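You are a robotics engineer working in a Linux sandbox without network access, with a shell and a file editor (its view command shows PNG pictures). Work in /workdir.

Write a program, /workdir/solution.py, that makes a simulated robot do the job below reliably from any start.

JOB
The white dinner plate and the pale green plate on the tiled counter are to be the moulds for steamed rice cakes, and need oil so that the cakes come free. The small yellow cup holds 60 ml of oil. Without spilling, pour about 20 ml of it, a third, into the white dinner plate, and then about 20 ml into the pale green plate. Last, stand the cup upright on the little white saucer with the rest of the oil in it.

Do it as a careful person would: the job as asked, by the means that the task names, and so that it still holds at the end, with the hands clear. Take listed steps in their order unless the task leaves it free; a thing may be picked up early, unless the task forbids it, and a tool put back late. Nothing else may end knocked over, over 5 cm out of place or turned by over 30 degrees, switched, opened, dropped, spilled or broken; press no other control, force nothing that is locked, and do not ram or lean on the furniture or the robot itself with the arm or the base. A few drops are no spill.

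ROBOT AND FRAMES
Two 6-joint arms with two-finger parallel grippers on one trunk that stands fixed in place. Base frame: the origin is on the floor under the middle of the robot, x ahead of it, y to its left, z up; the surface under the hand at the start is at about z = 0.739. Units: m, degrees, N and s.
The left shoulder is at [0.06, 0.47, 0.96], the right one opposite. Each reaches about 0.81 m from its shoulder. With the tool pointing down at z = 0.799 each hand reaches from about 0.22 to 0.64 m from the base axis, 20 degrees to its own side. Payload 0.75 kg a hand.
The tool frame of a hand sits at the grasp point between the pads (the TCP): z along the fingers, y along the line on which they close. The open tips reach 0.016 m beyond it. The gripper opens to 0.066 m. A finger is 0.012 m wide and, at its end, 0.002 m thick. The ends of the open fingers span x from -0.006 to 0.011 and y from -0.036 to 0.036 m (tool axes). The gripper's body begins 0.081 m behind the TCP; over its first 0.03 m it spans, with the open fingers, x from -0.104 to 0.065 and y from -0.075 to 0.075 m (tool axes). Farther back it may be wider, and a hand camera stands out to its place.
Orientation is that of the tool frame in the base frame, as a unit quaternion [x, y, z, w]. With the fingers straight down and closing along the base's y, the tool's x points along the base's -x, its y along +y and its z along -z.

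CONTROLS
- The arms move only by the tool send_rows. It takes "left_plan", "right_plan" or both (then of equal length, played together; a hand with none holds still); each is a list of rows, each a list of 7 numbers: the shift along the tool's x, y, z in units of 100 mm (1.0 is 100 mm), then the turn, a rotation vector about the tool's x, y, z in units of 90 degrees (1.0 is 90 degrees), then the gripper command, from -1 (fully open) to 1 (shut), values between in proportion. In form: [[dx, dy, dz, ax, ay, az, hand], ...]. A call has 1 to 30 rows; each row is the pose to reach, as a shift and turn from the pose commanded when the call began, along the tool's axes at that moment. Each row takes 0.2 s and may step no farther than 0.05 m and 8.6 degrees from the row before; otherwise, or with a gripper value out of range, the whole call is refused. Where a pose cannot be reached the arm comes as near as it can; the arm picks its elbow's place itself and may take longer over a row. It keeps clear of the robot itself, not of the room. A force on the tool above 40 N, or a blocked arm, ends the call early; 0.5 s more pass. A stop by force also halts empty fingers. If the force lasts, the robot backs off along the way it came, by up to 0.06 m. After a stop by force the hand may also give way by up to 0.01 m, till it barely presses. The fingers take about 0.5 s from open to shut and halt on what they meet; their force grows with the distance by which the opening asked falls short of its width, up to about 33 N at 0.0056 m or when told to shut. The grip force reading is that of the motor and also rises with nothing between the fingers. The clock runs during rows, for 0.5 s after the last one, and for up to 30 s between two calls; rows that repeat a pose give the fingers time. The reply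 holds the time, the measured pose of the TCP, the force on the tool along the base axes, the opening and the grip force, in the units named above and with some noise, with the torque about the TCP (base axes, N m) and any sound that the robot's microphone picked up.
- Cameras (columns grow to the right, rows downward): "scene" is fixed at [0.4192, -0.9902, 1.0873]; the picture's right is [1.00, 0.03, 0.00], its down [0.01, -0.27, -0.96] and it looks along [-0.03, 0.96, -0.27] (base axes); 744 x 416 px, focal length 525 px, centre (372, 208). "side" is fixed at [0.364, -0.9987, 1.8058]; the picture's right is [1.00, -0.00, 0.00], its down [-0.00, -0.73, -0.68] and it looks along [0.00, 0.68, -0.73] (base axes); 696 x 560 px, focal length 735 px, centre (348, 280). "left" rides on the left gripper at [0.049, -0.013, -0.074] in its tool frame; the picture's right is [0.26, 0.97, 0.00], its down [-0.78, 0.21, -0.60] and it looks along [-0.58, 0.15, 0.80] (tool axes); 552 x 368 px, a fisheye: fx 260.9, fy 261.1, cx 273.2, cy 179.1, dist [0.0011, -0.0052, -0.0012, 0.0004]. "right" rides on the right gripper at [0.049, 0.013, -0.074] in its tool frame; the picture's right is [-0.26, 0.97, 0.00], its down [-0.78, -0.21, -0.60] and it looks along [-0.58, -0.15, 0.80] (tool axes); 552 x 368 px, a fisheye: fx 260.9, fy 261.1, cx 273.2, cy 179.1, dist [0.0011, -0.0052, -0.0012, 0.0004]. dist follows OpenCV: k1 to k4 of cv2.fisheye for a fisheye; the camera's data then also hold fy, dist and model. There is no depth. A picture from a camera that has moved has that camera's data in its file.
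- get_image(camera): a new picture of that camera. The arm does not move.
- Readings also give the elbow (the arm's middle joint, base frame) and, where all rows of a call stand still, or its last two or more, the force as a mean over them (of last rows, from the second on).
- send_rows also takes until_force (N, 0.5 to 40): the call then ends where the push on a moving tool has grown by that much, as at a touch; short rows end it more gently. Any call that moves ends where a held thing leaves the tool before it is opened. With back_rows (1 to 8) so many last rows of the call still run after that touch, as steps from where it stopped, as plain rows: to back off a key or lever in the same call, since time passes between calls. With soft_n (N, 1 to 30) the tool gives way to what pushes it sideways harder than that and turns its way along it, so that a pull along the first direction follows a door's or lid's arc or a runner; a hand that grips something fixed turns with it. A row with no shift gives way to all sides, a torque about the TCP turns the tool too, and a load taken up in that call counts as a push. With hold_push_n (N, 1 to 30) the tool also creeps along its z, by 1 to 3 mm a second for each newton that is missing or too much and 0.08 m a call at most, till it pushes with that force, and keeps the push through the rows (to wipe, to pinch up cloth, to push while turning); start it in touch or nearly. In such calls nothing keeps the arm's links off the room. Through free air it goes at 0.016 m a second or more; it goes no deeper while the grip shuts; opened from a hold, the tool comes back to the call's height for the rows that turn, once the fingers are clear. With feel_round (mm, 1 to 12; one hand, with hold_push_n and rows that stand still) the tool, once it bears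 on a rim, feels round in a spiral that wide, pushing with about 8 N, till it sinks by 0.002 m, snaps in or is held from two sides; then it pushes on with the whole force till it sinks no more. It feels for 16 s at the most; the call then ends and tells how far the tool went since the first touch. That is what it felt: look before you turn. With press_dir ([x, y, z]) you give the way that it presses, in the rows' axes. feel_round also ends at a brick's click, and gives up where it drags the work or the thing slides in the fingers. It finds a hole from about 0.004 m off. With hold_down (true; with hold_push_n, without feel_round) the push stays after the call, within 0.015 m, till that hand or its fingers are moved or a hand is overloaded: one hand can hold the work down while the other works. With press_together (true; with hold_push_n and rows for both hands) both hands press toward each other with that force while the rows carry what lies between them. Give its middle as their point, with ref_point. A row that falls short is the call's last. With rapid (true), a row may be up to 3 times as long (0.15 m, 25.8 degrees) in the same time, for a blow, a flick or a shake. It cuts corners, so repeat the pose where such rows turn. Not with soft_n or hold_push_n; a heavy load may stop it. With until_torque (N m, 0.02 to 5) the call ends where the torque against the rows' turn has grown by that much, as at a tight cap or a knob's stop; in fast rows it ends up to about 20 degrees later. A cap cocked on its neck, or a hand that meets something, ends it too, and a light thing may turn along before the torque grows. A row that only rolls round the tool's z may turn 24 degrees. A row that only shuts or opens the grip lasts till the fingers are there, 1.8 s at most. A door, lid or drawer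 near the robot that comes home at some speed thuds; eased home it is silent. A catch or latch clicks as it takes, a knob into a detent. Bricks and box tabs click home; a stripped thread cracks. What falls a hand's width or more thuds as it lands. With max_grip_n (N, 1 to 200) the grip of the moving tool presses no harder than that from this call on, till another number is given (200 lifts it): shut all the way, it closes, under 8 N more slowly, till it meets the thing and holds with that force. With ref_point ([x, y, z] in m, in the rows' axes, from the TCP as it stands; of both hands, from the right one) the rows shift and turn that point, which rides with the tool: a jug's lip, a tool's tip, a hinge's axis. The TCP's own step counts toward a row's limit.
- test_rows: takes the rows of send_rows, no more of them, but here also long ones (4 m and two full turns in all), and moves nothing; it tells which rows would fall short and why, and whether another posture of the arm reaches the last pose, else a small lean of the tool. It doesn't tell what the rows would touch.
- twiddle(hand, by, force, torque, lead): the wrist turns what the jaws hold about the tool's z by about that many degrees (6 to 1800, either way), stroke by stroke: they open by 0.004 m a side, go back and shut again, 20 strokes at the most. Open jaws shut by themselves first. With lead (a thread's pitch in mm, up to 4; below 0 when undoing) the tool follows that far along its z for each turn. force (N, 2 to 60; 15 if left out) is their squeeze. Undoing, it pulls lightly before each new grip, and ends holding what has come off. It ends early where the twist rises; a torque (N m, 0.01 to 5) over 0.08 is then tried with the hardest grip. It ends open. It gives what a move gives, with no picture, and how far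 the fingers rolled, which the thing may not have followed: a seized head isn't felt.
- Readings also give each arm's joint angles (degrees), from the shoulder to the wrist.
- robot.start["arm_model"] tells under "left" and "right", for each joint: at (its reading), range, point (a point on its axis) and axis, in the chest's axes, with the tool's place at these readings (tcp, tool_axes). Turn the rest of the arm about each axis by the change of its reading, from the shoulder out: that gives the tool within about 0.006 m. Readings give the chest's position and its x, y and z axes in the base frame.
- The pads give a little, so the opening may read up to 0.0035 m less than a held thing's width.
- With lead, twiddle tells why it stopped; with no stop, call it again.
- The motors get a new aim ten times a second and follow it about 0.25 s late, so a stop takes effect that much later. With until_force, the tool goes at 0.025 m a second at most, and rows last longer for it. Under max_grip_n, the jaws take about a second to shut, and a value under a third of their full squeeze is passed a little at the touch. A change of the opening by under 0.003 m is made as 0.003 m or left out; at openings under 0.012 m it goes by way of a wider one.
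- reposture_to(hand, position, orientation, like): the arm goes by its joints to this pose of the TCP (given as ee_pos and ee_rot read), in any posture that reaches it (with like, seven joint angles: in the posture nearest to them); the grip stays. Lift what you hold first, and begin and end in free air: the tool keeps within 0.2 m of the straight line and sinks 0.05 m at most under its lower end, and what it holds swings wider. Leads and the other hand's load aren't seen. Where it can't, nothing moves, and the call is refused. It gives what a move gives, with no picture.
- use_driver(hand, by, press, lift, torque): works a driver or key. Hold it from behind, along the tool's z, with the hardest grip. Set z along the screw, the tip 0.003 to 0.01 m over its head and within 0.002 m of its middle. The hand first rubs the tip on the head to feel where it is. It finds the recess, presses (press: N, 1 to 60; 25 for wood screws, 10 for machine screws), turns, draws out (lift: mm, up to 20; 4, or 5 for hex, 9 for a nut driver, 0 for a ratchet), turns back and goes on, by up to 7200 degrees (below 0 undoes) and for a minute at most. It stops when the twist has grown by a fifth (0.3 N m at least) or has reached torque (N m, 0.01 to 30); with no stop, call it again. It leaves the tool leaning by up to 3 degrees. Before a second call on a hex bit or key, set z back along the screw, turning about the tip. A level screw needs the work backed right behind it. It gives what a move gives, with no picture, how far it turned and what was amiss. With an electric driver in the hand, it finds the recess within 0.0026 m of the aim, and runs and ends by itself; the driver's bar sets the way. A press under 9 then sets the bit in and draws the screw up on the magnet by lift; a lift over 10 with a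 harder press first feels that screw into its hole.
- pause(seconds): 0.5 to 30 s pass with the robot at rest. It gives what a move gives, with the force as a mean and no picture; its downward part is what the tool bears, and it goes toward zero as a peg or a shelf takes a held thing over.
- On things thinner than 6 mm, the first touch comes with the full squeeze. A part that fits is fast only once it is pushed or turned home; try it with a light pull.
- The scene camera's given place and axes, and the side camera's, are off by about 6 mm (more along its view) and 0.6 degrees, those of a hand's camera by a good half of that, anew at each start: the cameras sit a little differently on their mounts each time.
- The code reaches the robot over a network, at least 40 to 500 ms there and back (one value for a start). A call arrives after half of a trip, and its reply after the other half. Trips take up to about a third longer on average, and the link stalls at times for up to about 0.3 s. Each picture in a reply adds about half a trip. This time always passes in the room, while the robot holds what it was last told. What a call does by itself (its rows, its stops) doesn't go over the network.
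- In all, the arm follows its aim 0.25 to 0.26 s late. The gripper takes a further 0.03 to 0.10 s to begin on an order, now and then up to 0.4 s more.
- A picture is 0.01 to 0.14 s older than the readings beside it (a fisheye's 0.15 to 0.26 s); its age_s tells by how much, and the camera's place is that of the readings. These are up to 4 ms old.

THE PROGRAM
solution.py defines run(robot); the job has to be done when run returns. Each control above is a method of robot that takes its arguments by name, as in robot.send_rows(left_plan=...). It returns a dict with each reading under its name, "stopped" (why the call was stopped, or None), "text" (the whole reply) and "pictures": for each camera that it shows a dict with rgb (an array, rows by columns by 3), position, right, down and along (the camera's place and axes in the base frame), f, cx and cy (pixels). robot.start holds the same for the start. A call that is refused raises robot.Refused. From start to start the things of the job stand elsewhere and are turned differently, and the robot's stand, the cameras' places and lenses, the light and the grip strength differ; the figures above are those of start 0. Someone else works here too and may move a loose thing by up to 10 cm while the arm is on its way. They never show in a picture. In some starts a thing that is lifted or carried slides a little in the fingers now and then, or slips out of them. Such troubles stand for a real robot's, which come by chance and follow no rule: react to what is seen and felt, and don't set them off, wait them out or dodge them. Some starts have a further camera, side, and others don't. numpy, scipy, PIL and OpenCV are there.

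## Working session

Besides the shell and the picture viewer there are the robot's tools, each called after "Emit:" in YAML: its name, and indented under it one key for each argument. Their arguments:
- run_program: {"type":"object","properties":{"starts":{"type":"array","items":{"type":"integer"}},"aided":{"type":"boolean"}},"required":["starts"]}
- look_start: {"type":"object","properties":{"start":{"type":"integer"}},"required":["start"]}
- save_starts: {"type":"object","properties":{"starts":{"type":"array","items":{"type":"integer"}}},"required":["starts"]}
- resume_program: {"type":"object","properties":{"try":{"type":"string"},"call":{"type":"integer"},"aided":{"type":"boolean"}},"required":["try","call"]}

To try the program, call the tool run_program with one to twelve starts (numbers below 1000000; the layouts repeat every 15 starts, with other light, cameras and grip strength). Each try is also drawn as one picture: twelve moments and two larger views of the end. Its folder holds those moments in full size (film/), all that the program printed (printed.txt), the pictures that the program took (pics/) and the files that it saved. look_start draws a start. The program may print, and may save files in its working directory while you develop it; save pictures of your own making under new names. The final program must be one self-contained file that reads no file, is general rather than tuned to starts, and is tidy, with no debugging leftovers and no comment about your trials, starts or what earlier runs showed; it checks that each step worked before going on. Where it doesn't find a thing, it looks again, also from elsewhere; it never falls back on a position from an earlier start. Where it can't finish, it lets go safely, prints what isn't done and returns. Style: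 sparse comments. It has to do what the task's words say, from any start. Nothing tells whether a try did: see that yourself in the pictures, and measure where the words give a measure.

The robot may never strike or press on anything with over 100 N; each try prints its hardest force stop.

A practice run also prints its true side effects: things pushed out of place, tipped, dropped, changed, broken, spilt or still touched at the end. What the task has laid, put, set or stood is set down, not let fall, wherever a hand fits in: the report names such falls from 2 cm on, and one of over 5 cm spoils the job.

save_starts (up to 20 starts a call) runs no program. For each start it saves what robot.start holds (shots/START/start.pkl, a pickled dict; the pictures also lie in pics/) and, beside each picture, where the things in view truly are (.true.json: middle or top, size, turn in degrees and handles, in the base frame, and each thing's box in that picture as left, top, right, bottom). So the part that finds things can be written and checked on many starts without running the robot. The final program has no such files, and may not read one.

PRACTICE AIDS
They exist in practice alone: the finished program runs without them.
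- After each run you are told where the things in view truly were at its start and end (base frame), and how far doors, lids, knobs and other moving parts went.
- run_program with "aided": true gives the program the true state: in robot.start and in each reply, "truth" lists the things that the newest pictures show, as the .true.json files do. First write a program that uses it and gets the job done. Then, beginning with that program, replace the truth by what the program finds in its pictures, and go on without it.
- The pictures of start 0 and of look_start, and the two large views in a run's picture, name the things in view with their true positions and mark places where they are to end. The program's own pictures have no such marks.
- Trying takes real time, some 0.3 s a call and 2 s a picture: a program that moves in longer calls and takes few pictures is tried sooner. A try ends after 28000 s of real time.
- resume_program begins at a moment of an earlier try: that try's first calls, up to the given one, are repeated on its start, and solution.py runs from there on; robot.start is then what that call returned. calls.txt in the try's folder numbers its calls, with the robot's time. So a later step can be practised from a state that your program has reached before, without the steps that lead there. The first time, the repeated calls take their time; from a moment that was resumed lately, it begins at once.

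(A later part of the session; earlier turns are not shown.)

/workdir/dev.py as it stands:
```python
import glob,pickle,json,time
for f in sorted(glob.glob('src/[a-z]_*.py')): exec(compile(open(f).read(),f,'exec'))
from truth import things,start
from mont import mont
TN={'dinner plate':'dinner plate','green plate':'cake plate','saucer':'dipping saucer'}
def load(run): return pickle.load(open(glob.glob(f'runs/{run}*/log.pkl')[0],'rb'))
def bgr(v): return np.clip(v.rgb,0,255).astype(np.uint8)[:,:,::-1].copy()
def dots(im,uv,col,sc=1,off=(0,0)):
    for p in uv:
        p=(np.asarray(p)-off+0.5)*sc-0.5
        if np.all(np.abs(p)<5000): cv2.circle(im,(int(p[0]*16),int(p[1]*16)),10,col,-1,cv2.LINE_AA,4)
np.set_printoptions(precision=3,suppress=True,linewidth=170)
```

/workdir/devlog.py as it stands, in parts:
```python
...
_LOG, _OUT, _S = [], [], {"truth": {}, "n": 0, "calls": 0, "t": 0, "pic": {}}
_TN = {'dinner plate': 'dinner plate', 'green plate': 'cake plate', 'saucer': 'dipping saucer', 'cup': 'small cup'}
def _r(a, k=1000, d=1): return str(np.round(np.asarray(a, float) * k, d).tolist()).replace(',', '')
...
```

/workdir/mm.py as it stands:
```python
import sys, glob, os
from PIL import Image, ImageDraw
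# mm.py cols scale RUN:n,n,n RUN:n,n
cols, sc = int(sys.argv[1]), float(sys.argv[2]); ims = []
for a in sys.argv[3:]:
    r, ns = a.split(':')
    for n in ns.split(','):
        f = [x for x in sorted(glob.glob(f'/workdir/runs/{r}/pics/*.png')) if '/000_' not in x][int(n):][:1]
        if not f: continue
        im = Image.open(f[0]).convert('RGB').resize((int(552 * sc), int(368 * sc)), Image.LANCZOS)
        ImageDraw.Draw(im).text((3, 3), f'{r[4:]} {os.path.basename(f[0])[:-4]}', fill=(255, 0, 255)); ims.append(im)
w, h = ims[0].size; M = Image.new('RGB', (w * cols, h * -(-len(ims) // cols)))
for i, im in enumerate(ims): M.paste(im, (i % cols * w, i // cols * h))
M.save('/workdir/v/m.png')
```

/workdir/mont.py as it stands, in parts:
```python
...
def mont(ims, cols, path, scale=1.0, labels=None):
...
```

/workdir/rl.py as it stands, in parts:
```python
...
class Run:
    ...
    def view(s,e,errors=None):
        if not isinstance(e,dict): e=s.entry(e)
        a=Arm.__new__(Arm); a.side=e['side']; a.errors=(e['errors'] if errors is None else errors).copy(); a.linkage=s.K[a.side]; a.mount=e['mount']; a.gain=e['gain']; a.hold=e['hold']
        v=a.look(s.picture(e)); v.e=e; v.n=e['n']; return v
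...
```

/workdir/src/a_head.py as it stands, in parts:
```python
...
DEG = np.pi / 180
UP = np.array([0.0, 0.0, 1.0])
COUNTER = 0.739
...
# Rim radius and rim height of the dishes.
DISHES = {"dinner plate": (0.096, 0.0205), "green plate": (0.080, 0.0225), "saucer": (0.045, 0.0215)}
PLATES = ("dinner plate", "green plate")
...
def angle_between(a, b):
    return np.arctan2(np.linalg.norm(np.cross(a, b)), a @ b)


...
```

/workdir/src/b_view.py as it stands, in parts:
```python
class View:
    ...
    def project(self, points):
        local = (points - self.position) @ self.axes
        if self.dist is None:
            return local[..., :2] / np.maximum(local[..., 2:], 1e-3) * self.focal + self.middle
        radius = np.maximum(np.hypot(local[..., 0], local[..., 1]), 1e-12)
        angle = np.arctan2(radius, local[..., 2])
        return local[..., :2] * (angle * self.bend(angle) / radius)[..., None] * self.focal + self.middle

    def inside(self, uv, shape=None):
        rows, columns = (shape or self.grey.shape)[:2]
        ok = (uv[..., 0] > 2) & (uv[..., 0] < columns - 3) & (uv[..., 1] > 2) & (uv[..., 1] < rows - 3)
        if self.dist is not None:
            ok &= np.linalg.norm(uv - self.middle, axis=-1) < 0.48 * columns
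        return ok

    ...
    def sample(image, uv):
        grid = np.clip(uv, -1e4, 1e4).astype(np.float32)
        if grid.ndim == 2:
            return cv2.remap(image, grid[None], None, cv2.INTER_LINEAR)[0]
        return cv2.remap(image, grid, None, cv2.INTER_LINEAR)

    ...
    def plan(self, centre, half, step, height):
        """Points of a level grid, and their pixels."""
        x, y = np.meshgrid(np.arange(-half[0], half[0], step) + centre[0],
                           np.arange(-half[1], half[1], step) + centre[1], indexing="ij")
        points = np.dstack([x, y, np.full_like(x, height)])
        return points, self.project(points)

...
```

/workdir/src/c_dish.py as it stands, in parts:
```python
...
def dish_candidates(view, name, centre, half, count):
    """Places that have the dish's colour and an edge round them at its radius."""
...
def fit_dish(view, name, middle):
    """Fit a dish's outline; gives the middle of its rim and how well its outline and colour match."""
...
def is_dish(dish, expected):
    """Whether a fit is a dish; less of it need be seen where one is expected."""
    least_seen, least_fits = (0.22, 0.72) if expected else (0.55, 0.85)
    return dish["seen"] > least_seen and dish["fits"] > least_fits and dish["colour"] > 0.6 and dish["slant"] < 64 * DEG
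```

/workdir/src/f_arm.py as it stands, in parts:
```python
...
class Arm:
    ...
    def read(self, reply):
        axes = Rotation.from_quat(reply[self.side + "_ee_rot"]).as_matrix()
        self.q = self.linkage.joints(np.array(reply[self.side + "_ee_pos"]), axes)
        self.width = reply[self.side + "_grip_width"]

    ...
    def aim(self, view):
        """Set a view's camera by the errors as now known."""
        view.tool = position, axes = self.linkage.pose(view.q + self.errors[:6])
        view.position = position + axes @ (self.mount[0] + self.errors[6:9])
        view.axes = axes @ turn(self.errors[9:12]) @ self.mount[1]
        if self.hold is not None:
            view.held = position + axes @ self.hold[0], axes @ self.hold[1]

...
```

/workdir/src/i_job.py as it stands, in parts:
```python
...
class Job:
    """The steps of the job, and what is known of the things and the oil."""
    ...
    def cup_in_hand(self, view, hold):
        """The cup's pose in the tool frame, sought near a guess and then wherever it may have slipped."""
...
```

```bash
cd /workdir && cat src/b_view.py; ls t*.py | tr '\n' ' '
```

```text
class View:
    """A white-balanced picture with its camera."""

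    def __init__(self, picture, gain=None):
        self.position = np.array(picture["position"], float)
        u, _, vt = np.linalg.svd(np.column_stack([picture["right"], picture["down"], picture["along"]]))
        self.axes = u @ vt
        self.focal = np.array([picture["f"], picture.get("fy", picture["f"])], float)
        self.middle = np.array([picture["cx"], picture["cy"]], float)
        self.dist = np.array(picture["dist"]) if picture.get("model") == "fisheye" else None
        raw = np.asarray(picture["rgb"], np.float32)[..., :3]
        self.gain = self.white_gain(raw) if gain is None else gain
        self.rgb = cv2.GaussianBlur(raw * self.gain, (0, 0), 0.6)
        red, green, blue = np.moveaxis(self.rgb, -1, 0)
        self.grey = (red + green + blue) / 3
        self.white = float(np.percentile(self.grey, 88))
        self.logs = np.log(self.rgb + 0.1 * self.white)
        strength = (np.minimum(red, green) - blue - 0.5 * np.abs(red - 1.08 * green)) / (self.grey + 0.15 * self.white)
        self.yellow = np.clip((cv2.GaussianBlur(strength, (0, 0), 0.7) - 0.27) / 0.2, 0, 1)
        self.held = None

    def white_gain(self, raw):
        x, y = np.meshgrid(np.arange(0.35, 0.75, 0.01), np.arange(-0.45, 0.45, 0.01))
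        uv = self.project(np.dstack([x, y, np.full_like(x, COUNTER)]))
        colours = self.sample(raw, uv)[self.inside(uv, raw.shape)]
        if len(colours) < 50:
            colours = raw.reshape(-1, 3)
        level = colours.mean(1)
        bright = colours[level >= 0.7 * np.percentile(level, 90)] + 1
        return 1 / np.median(bright / bright.mean(1, keepdims=True), 0).astype(np.float32)

    def bend(self, angle):
        square, k = angle * angle, self.dist
        return 1 + square * (k[0] + square * (k[1] + square * (k[2] + square * k[3])))

    def project(self, points):
        local = (points - self.position) @ self.axes
        if self.dist is None:
            return local[..., :2] / np.maximum(local[..., 2:], 1e-3) * self.focal + self.middle
        radius = np.maximum(np.hypot(local[..., 0], local[..., 1]), 1e-12)
        angle = np.arctan2(radius, local[..., 2])
        return local[..., :2] * (angle * self.bend(angle) / radius)[..., None] * self.focal + self.middle

    def inside(self, uv, shape=None):
        rows, columns = (shape or self.grey.shape)[:2]
        ok = (uv[..., 0] > 2) & (uv[..., 0] < columns - 3) & (uv[..., 1] > 2) & (uv[..., 1] < rows - 3)
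        if self.dist is not None:
            ok &= np.linalg.norm(uv - self.middle, axis=-1) < 0.48 * columns
        return ok

    @staticmethod
    def sample(image, uv):
        grid = np.clip(uv, -1e4, 1e4).astype(np.float32)
        if grid.ndim == 2:
            return cv2.remap(image, grid[None], None, cv2.INTER_LINEAR)[0]
        return cv2.remap(image, grid, None, cv2.INTER_LINEAR)

    def shows(self, uv, mask):
        return (self.sample(mask, uv) > 0.5) & self.inside(uv)

    def plan(self, centre, half, step, height):
        """Points of a level grid, and their pixels."""
        x, y = np.meshgrid(np.arange(-half[0], half[0], step) + centre[0],
                           np.arange(-half[1], half[1], step) + centre[1], indexing="ij")
        points = np.dstack([x, y, np.full_like(x, height)])
        return points, self.project(points)

    def rescaled(self, point, factor):
        """Where a thing is that looks so many times its size when taken to be at this point."""
        return self.position + (point - self.position) / factor


def posed(pose, change):
    """A (middle, axis) pose after a shift and a tilt."""
    frame = swing(UP, pose[1])
    return pose[0] + change[:3], unit(frame @ np.array([change[3], change[4], 1.0]))


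def fit_outline(view, pose, outline, edge_strength, windows, spread, least, change=np.zeros(5)):
    """Slide a round thing's outline onto the picture's edges.

    outline(pose) gives points and their outward directions; spread is how far the pose may be off.
    Returns the change of pose, the covariance of its shift and, for each point, whether it is seen,
    its edge's distance and its strength.
    """
    for window in windows:
        points, outward = outline(posed(pose, change))
        uv = view.project(points)
        ray = unit(points - view.position)
        along = unit(view.project(points + 1e-4 * np.cross(ray, outward)) - uv)
        normal = np.column_stack([along[:, 1], -along[:, 0]])
        normal *= np.sign(np.sum(normal * (view.project(points + 1e-4 * outward) - uv), 1))[:, None]
        offsets = np.arange(-window - 1.5, window + 1.51, 0.25)
        strength, seen = edge_strength(uv[:, None] + normal[:, None] * offsets[None, :, None], along)
        peak = (strength >= np.roll(strength, 1, 1)) & (strength >= np.roll(strength, -1, 1))
        strength = strength * peak * (np.abs(offsets) <= window)
        best = np.argmax(strength * np.exp(-0.5 * (offsets / (window + 0.5)) ** 2), 1)
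        height = strength[np.arange(len(best)), best] * seen
        weight = 2 * np.clip(height / least - 0.5, 0, 1)
        edge = uv + normal * offsets[best][:, None]

        def misfit(trial):
            return np.sum((view.project(outline(posed(pose, trial))[0]) - edge) * normal, 1)

        error = -offsets[best]
        slope = np.column_stack([(misfit(change + nudge) - error) / 1e-5 for nudge in np.eye(5) * 1e-5])
        step = np.zeros(5)
        for _ in range(6):
            trust = weight / (1 + ((error + slope @ step) / max(0.5, 0.3 * window)) ** 2)
            known = slope.T @ (slope * trust[:, None])
            step = -np.linalg.solve(known + np.diag(spread ** -2.0), slope.T @ (trust * error) + change / spread ** 2)
        change = change + step
    # Neighbouring edge points err alike, so they count as only a few.
    cover = np.linalg.inv(known * 3 / len(points) + np.diag((3 * spread) ** -2.0))[:3, :3]
    return change, cover, seen, np.where(weight > 0.8, np.abs(misfit(change)), np.inf), height


def ring(pose, count):
    """Outward unit vectors round a pose's axis."""
    return heading(np.arange(count) * 2 * np.pi / count) @ swing(UP, pose[1]).T


def silhouette(view, pose, profile, count, sign=1):
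    """Points on the outer (or inner) edge of a round thing as this camera sees it, and their outward directions."""
    outward = ring(pose, count)
    middle, axis = pose
    across = unit(np.cross(np.cross(axis, outward), middle + profile[1, 0] * outward - view.position))
    across *= sign * np.sign(np.sum(across * outward, 1))[:, None]
    corners = profile[np.argmax(np.column_stack([np.sum(across * outward, 1), across @ axis]) @ profile.T, 1)]
    return middle + corners[:, :1] * outward + corners[:, 1:] * axis, across


def cup_mask(view, pose):
    """The part of the picture that the cup's body covers."""
    body = np.concatenate([pose[0] + 0.0265 * ring(pose, 36) - depth * pose[1] for depth in (0, CUP_HEIGHT)])
    hull = cv2.convexHull(np.int32(np.clip(view.project(body), -2000, 2000)))
    return cv2.fillConvexPoly(np.zeros(view.grey.shape, np.float32), hull, 1)


def peaks(score, count, gap):
    top = (score == ndimage.maximum_filter(score, size=(len(score), gap, gap), mode="nearest")) & (score > 0)
    spots = np.argwhere(top)
    return [tuple(s) for s in spots[np.argsort(-score[top])[:count]]]

t1.py t10.py t11.py t12.py t13.py t14.py t15.py t16.py t17.py t18.py t19.py t2.py t20.py t21.py t22.py t23.py t3.py t30.py t31.py t32.py t33.py t34.py t35.py t36.py t4.py t40.py t41.py t42.py t43.py t44.py t45.py t46.py t5.py t50.py t51.py t6.py t60.py t7.py t8.py t9.py truth.py 
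```

```bash
cd /workdir && python3 mm.py 2 1.0 022_start5:8 022_start6:36 022_start9:22 022_start10:28; head -30 t46.py; head -30 gauge_run.py
```

```text
from rl import *
import re
for d in ('016_start17','016_start22'):
    r=Run(d); n=None; out=[]
    for l in open(r.dir+'/trace.txt'):
        if ' pic ' in l: n=int(l.split()[3])
        if ' level ' in l:
            v=r.view(n); v.arm.hold=Job.cup_in_hand(None,v,v.arm.hold); v.arm.aim(v); out.append(f'{v.arm.side[0]}{oil_under(oil_depth(v,v.held)):.1f}')
    print(d,*out)
for d in sorted(glob.glob('runs/01[37]_*')):
    L=open(d+'/trace.txt').read().split('\n'); puts=[l for l in L if ' put ' in l]
    first=next(l for l in L if 'CLOSE ON' in l); c0=[l for l in puts if 'put cup' in l][0]
    print(d[5:],re.sub(r'\.0','',c0.split('put')[1]),re.sub(r'\.0','',first.split('CLOSE ON')[1]),[re.sub(r'\.0|  +','',l[:4]+l.split('put')[1]) for l in puts if 'cup' not in l][3:])
"""Re-gauge the oil from a try's saved hand pictures: python3 gauge_run.py 019"""
import sys, glob, json, os
from multiprocessing import Pool
from PIL import Image
exec("\n".join(open(f).read() for f in sorted(glob.glob('/workdir/src/*.py'))))
cv2.setNumThreads(1)
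def pic(f):
    d = json.load(open(f[:-4] + '.json')); d['rgb'] = np.array(Image.open(f).convert('RGB')); return d
def one(d):
    gain = {s: View(pic(f'{d}/pics/000_{s}.png')).gain for s in ('left', 'right')}
    out = []
    for f in sorted(glob.glob(d + '/pics/*.png')):
        n, side = os.path.basename(f)[:-4].split('_')
        if side not in gain or n == '000': continue
        v = View(pic(f), gain[side]); s = 1 if side == 'left' else -1
        if v.position[2] > .95: continue
        u, _, vt = np.linalg.svd(np.array([[.26 * s, .97, 0], [-.78, .21 * s, -.6], [-.58, .15 * s, .8]]).T)
        axes = v.axes @ (u @ vt).T; position = v.position - axes @ [.049, -.013 * s, -.074]
        lean = np.arctan2(-(UP @ axes)[0], -(UP @ axes)[2])
        if abs(lean) > 24 * DEG: continue
        h = hold_at(lean)
        cup = track_cup(v, [(position + axes @ m, axes @ a) for m, a in (slipped(h, k * DEG, 0) for k in (0, -5, 5))], .012)
        if not is_cup(cup): continue
        R = swing(cup['axis'], UP); v.axes = R @ v.axes; v.position = cup['middle'] + R @ (v.position - cup['middle'])
        depth = oil_depth(v, (cup['middle'], UP))
        out.append(f"{side[0]}{oil_under(depth):.0f}" if depth else '-')
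    return d.split('_')[-1] + ' ' + ' '.join(out)
if __name__ == '__main__':
    with Pool(4) as p:
        for l in p.imap(one, sorted(glob.glob(f'/workdir/runs/{sys.argv[1]}_*'))): print(l)
```

View /workdir/v/m.png

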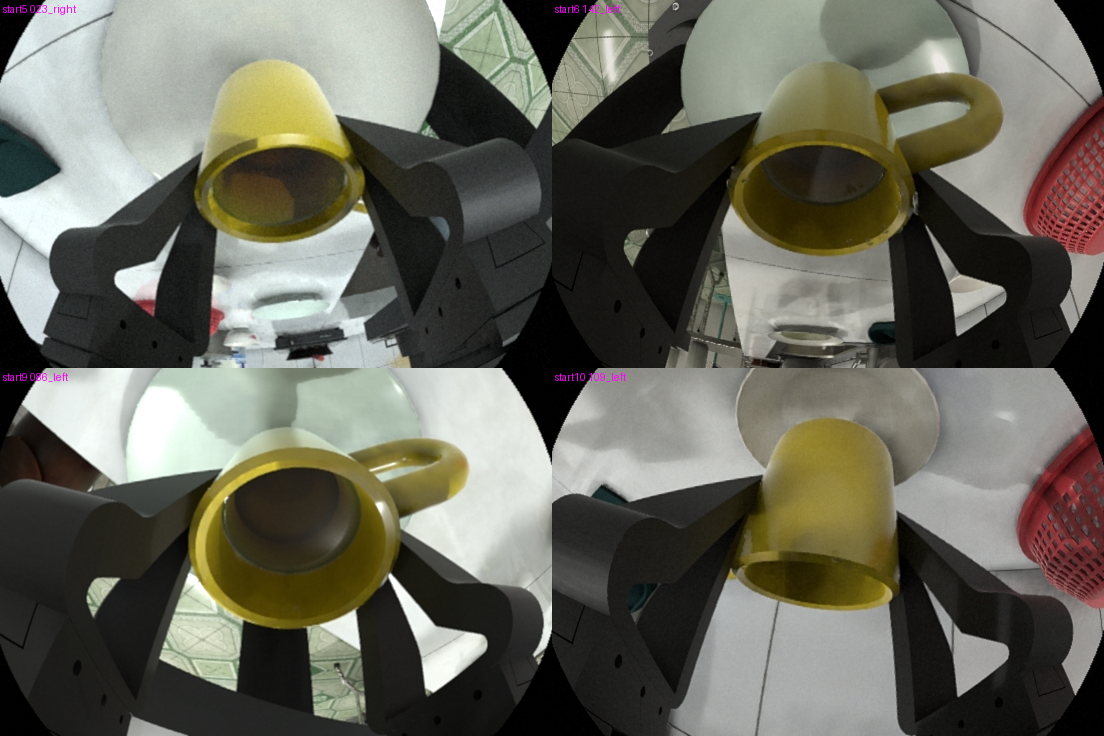

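```bash
cd /workdir && cat rl.py; cat > t61.py <<'E'
from rl import *
from multiprocessing import Pool
import re,sys
def one(d):
    r=Run(d); L=open(r.dir+'/trace.txt').read().split('\n'); out=[]
    for i,l in enumerate(L):
        if ' pic ' in l and ' watch ' in l:
            n=int(l.split()[3]); v=r.view(n)
            if v.arm.hold is None: continue
            rec=r.looks[n] if hasattr(r,'looks') else None
            h=Job.cup_in_hand(None,v,v.arm.hold)
            if h: v.arm.hold=h; v.arm.aim(v)
            if 'move' not in L[i-1]: continue
            for name in DISHES:
                place=np.array(rec['places'][name])
                if np.linalg.norm((place-v.held[0])[:2])>.03: continue
                fits=[fit_dish(v,name,m) for m in dish_candidates(v,name,place,(.025,.025),2)]+[fit_dish(v,name,place)]
                t=rec['truth'][{'dinner plate':'dinner plate','green plate':'cake plate','saucer':'dipping saucer'}[name]]['centre']
                out.append(f"{d[4:]} {n} {name[:6]} map{np.round((place[:2]-t[:2])*1e3)} "+' | '.join(f"{'OK' if is_dish(f,True) else '--'} s{f['seen']:.2f} f{f['fits']:.2f} c{f['colour']:.2f} {np.round((f['middle'][:2]-t[:2])*1e3)}" for f in fits))
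    return out
if __name__=='__main__':
    with Pool(4) as p:
        for o in p.imap(one,[os.path.basename(x) for x in sorted(glob.glob(f'runs/{sys.argv[1]}_*'))]):
            for l in o: print(l.replace('. ',' ').replace('.]',']'))
E
python3 t61.py 022
```

```text
from dev import *
from PIL import Image
class Run:
    def __init__(s,name):
        s.dir=(glob.glob(f'runs/{name}') or glob.glob(f'runs/{name}*'))[0]; s.log=pickle.load(open(s.dir+'/log.pkl','rb'))
        s.start=int(s.dir.split('start')[1])
        s.files=sorted(f for f in glob.glob(s.dir+'/pics/*.png') if not f.split('/')[-1].startswith('000_'))
        s.looks=[e for e in s.log if e['kind']=='look']
        s.K={h:Linkage(start(0)['arm_model'][h],np.array([0,0,.96])) for h in('left','right')}
    def entry(s,n,side=None): return next(e for e in s.looks if e['n']==n and side in(None,e['side']))
    def picture(s,e):
        f=f"{s.dir}/pics/000_{e['side']}.png" if e['n']==0 else s.files[e['n']-1]
        p=json.load(open(f[:-4]+'.json')); p['rgb']=np.array(Image.open(f).convert('RGB')); return p
    def view(s,e,errors=None):
        if not isinstance(e,dict): e=s.entry(e)
        a=Arm.__new__(Arm); a.side=e['side']; a.errors=(e['errors'] if errors is None else errors).copy(); a.linkage=s.K[a.side]; a.mount=e['mount']; a.gain=e['gain']; a.hold=e['hold']
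        v=a.look(s.picture(e)); v.e=e; v.n=e['n']; return v
def true_place(e,name):
    t=e['truth'].get({**TN,'cup':'small cup'}[name])
    return None if t is None else np.array(t['centre'])+.0275*UP-.019*heading(t['yaw']*DEG) if name=='cup' else np.array([*t['centre'][:2],COUNTER+DISHES[name][1]])
if __name__=='__main__':
    import sys
    r=Run(sys.argv[1]); idx=eval(sys.argv[2]); cols=int(sys.argv[3]); sc=float(sys.argv[4])
    E=[e for n in idx for e in r.looks if e['n']==n]
    ims=[np.ascontiguousarray(r.picture(e)['rgb'][:,:,::-1]) for e in E]
    if len(sys.argv)>5: c=eval(sys.argv[5]); ims=[i[c[1]:c[3],c[0]:c[2]] for i in ims]
    mont(ims,cols,'v/m.png',sc,[f"{e['n']} {e['side']}" for e in E])Traceback (most recent call last):
  File "/workdir/t61.py", line 23, in <module>
    for o in p.imap(one,[os.path.basename(x) for x in sorted(glob.glob(f'runs/{sys.argv[1]}_*'))]):
                         ^^
NameError: name 'os' is not defined. Did you forget to import 'os'?
```

```bash
cd /workdir && sed -i 's/^import re,sys/import re,sys,os/; s/rec=r.looks\[n\] if hasattr(r,.looks.) else None/rec=v.e/' t61.py && python3 t61.py 022
```

```text
start10 9 dinner map[12  2] OK s0.28 f0.97 c1.00 [13  4] | OK s0.28 f0.94 c1.00 [13  4]
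start10 10 dinner map[12  2] OK s0.28 f0.97 c0.99 [13  4] | OK s0.28 f0.97 c0.99 [13  4]
start10 20 green  map[9 3] OK s0.24 f1.00 c0.94 [11  3] | OK s0.24 f1.00 c0.94 [11  3]
start10 21 green  map[10  3] OK s0.23 f1.00 c0.87 [10  2] | -- s0.33 f0.42 c0.67 [-13   2] | OK s0.23 f1.00 c0.87 [10  2]
start10 29 saucer map[13  5] -- s0.43 f1.00 c0.58 [9 6] | -- s0.35 f0.10 c0.66 [ -8 -19] | -- s0.43 f1.00 c0.58 [9 6]
start10 31 saucer map[14  5] OK s0.42 f0.98 c0.76 [9 6] | -- s0.35 f0.07 c0.81 [-10 -13] | OK s0.42 f0.98 c0.76 [9 6]
start12 14 dinner map[10 -2] OK s0.33 f0.97 c1.00 [10 -2] | OK s0.33 f1.00 c1.00 [10 -2]
start12 15 dinner map[10 -2] OK s0.34 f0.95 c1.00 [10 -2] | OK s0.34 f0.95 c1.00 [10 -2]
start12 25 green  map[ 7 -1] OK s0.23 f1.00 c0.90 [9 1] | OK s0.23 f1.00 c0.90 [9 1]
start12 26 green  map[ 8 -1] OK s0.27 f1.00 c0.87 [10 -0] | -- s0.40 f0.27 c0.37 [  2 -26] | OK s0.27 f1.00 c0.87 [ 9 -0]
start12 34 saucer map[11 -2] OK s0.50 f0.95 c1.00 [11 -5] | OK s0.50 f0.97 c1.00 [11 -5]
start13 9 dinner map[6 1] OK s0.33 f0.95 c1.00 [ 5 -1] | OK s0.33 f0.93 c1.00 [ 5 -0]
start13 10 dinner map[5 0] OK s0.33 f0.97 c1.00 [ 5 -0] | OK s0.33 f0.97 c1.00 [ 5 -0]
start13 20 green  map[ 6 -1] OK s0.28 f1.00 c0.91 [6 0] | OK s0.28 f1.00 c0.91 [6 0]
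start13 21 green  map[ 6 -1] OK s0.29 f1.00 c0.92 [ 6 -2] | -- s0.40 f0.23 c0.56 [-17 -13] | OK s0.29 f1.00 c0.92 [ 6 -2]
start13 29 saucer map[ 9 -0] OK s0.46 f0.89 c0.97 [ 5 -3] | -- s0.36 f0.42 c0.72 [-13 -25] | OK s0.46 f0.91 c0.97 [ 5 -3]
start15 9 dinner map[ 5 -0] OK s0.32 f0.95 c0.98 [ 7 -1] | OK s0.32 f0.95 c0.98 [ 7 -1]
start15 10 dinner map[ 6 -1] OK s0.33 f0.95 c0.98 [ 7 -1] | OK s0.33 f0.95 c1.00 [ 7 -1]
start15 20 green  map[10  1] OK s0.23 f1.00 c0.74 [ 8 -2] | OK s0.23 f1.00 c0.74 [ 8 -2]
start15 21 green  map[9 0] -- s0.22 f1.00 c0.67 [ 9 -0] | -- s0.22 f1.00 c0.67 [ 9 -0]
start15 29 saucer map[10 -4] OK s0.43 f1.00 c1.00 [ 8 -3] | OK s0.43 f1.00 c1.00 [ 8 -3]
start2 15 dinner map[ 5 -1] OK s0.31 f1.00 c1.00 [5 1] | OK s0.31 f1.00 c1.00 [5 1]
start2 16 dinner map[ 5 -1] OK s0.31 f1.00 c1.00 [5 0] | OK s0.31 f1.00 c1.00 [5 0]
start2 26 green  map[ 2 -1] OK s0.23 f1.00 c0.89 [3 0] | OK s0.23 f1.00 c0.89 [3 0]
start2 27 green  map[ 2 -1] OK s0.23 f1.00 c0.84 [ 3 -0] | OK s0.23 f1.00 c0.84 [ 3 -0]
start2 35 saucer map[7 1] OK s0.41 f0.94 c1.00 [5 3] | -- s0.29 f0.14 c0.95 [-28 -17] | OK s0.41 f0.94 c1.00 [5 3]
start3 9 dinner map[12  2] OK s0.36 f0.98 c1.00 [10  0] | OK s0.36 f0.98 c1.00 [10  0]
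start3 10 dinner map[10  1] OK s0.36 f1.00 c0.99 [10  1] | OK s0.36 f1.00 c0.99 [10  1]
start3 21 green  map[8 4] OK s0.23 f1.00 c0.86 [8 3] | OK s0.23 f1.00 c0.87 [8 3]
start3 22 green  map[8 3] OK s0.23 f1.00 c0.85 [8 3] | -- s0.34 f0.32 c0.54 [-16  -2] | OK s0.23 f1.00 c0.85 [8 3]
start3 30 saucer map[11 -0] OK s0.46 f0.96 c1.00 [ 8 -4] | OK s0.46 f0.96 c1.00 [ 8 -4]
start5 9 dinner map[8 1] -- s0.38 f0.61 c1.00 [13  4] | OK s0.27 f0.97 c1.00 [8 2]
start5 11 dinner map[8 1] -- s0.39 f0.49 c1.00 [14  4] | OK s0.26 f0.94 c1.00 [8 2]
start5 12 dinner map[8 1] OK s0.28 f0.94 c0.98 [8 2] | -- s0.27 f0.69 c0.57 [-16  15] | OK s0.28 f0.94 c0.98 [8 2]
start5 32 green  map[6 3] OK s0.26 f1.00 c0.95 [9 3] | OK s0.25 f1.00 c0.94 [9 4]
start5 33 green  map[7 3] OK s0.27 f1.00 c0.94 [8 4] | OK s0.27 f1.00 c0.94 [8 4]
start5 35 green  map[7 3] OK s0.27 f1.00 c0.98 [8 3] | OK s0.27 f1.00 c0.98 [8 3]
start5 36 green  map[7 3] OK s0.28 f1.00 c0.91 [8 4] | OK s0.28 f1.00 c0.91 [8 4]
start5 48 saucer map[8 5] OK s0.48 f0.98 c0.80 [8 6] | -- s0.42 f0.10 c0.94 [  2 -15] | OK s0.48 f0.97 c0.80 [8 6]
start6 16 dinner map[-35 115] -- s0.50 f0.13 c0.48 [-70 146] | -- s0.59 f0.06 c0.60 [-44 148] | -- s0.47 f0.14 c0.60 [-46 121]
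start6 23 dinner map[-36 117] -- s0.31 f0.00 c0.81 [-30 150] | -- s0.38 f0.04 c0.84 [-74 137] | -- s0.22 f0.08 c0.74 [-33 109]
start6 26 dinner map[-2 -5] OK s0.26 f0.94 c1.00 [-4  0] | OK s0.26 f0.94 c1.00 [-4 -0]
start6 27 dinner map[-3 -0] OK s0.23 f0.96 c1.00 [-3 -1] | -- s0.25 f0.57 c0.64 [-24 -16] | OK s0.23 f0.96 c0.99 [-3 -1]
start6 37 green  map[-1 -1] -- s0.12 f1.00 c0.97 [-1 -2] | -- s0.23 f0.04 c0.94 [-24 -34] | -- s0.12 f1.00 c0.97 [-1 -2]
start6 39 green  map[-1 -1] -- s0.13 f1.00 c0.97 [-1 -2] | -- s0.13 f1.00 c0.97 [-1 -2]
start6 40 green  map[-1 -1] -- s0.16 f1.00 c0.86 [-1 -2] | -- s0.16 f1.00 c0.86 [-1 -2]
start6 48 saucer map[1 1] OK s0.38 f1.00 c1.00 [-0  2] | -- s0.35 f0.33 c0.30 [-19  38] | OK s0.38 f1.00 c1.00 [-0  2]
start67 9 dinner map[7 3] OK s0.52 f0.98 c1.00 [7 2] | OK s0.52 f0.98 c1.00 [7 2]
start67 17 dinner map[6 1] OK s0.33 f0.97 c0.98 [ 5 -0] | OK s0.33 f0.97 c0.98 [ 5 -0]
start67 18 dinner map[5 0] OK s0.33 f1.00 c0.98 [ 6 -0] | -- s0.41 f0.29 c0.39 [-24  29] | OK s0.33 f1.00 c0.98 [ 6 -0]
start67 28 green  map[8 0] OK s0.33 f0.97 c0.89 [ 6 -0] | OK s0.32 f1.00 c0.89 [ 6 -0]
start67 29 green  map[7 1] OK s0.31 f1.00 c0.88 [7 0] | OK s0.31 f1.00 c0.88 [7 0]
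start67 37 saucer map[ 8 -2] OK s0.42 f1.00 c1.00 [ 8 -2] | -- s0.35 f0.10 c0.70 [-14  18] | OK s0.42 f0.96 c1.00 [ 8 -2]
start8 9 dinner map[ 5 -1] OK s0.33 f1.00 c0.98 [ 7 -1] | OK s0.33 f1.00 c0.98 [ 7 -0]
start8 10 dinner map[ 7 -1] OK s0.33 f1.00 c0.97 [ 7 -1] | OK s0.33 f1.00 c0.97 [ 7 -1]
start8 20 green  map[3 3] OK s0.28 f1.00 c0.95 [3 3] | OK s0.27 f1.00 c0.95 [3 3]
start8 21 green  map[3 3] OK s0.27 f1.00 c0.94 [3 3] | -- s0.28 f0.39 c0.59 [-19 -11] | OK s0.27 f1.00 c0.94 [3 3]
start8 23 green  map[3 3] OK s0.27 f0.97 c0.93 [3 2] | -- s0.27 f0.44 c0.59 [-19 -11] | OK s0.27 f0.97 c0.94 [3 2]
start8 24 green  map[3 3] OK s0.28 f0.97 c0.87 [3 3] | -- s0.27 f0.47 c0.58 [-18  -6] | OK s0.28 f0.97 c0.88 [3 3]
start8 32 saucer map[6 3] OK s0.42 f0.92 c1.00 [ 5 -0] | OK s0.42 f0.92 c1.00 [ 5 -0]
start9 9 dinner map[ 9 -5] OK s0.51 f0.98 c0.99 [ 9 -4] | OK s0.51 f0.98 c0.99 [ 9 -4]
start9 10 dinner map[ 9 -5] OK s0.53 f0.98 c0.99 [10 -4] | OK s0.53 f1.00 c0.99 [10 -4]
start9 12 dinner map[ 9 -5] OK s0.53 f1.00 c0.99 [10 -4] | OK s0.53 f1.00 c0.99 [10 -4]
start9 13 dinner map[ 9 -5] OK s0.52 f1.00 c0.99 [10 -4] | OK s0.52 f1.00 c0.99 [10 -4]
start9 23 green  map[ 9 -2] -- s0.23 f0.36 c0.93 [ 13 -17] | -- s0.20 f1.00 c0.63 [ 8 -1]
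start9 28 green  map[12 -6] -- s0.27 f0.41 c0.71 [ 6 -4] | -- s0.25 f0.47 c0.90 [ 17 -12] | -- s0.22 f1.00 c0.71 [ 8 -1]
start9 29 green  map[12 -6] -- s0.26 f0.52 c0.49 [ 20 -13] | -- s0.21 f1.00 c0.62 [ 8 -1] | -- s0.21 f1.00 c0.62 [ 8 -1]
start9 38 saucer map[13 -2] OK s0.42 f0.98 c0.63 [7 3] | -- s0.47 f0.23 c0.25 [ 26 -32] | OK s0.42 f1.00 c0.63 [7 3]
```

```bash
cd /workdir && cat > t62.py <<'E'
from rl import *
r=Run('022_start8'); ims=[]
for e in r.looks:
    if e['n'] in (0,): continue
    v=r.view(e)
    for name in PLATES:
        if name not in e['places']: continue
        p=e['places'][name]; d=np.linalg.norm(p-v.position)
        uv=v.project(p)
        if d<.42 and v.inside(uv) and e['hold'] is None and len(ims)<12 and angle_between(v.position-p,UP)<35*DEG:
            pts,uv=v.plan(p,(.11,.11),.0007,COUNTER+.008)
            im=v.sample(v.rgb,uv)/v.white; im=np.uint8(np.clip((im-.45)/.6,0,1)*255)[:,:,::-1].copy()
            cv2.putText(im,f"{e['n']} {name}",(3,14),0,.45,(255,0,255)); ims.append(im)
print(len(ims))
mont(ims[:4]+ims[-4:],4,'v/m.png',1.0,['']*8)
E
python3 t62.py
```

```text
2
```

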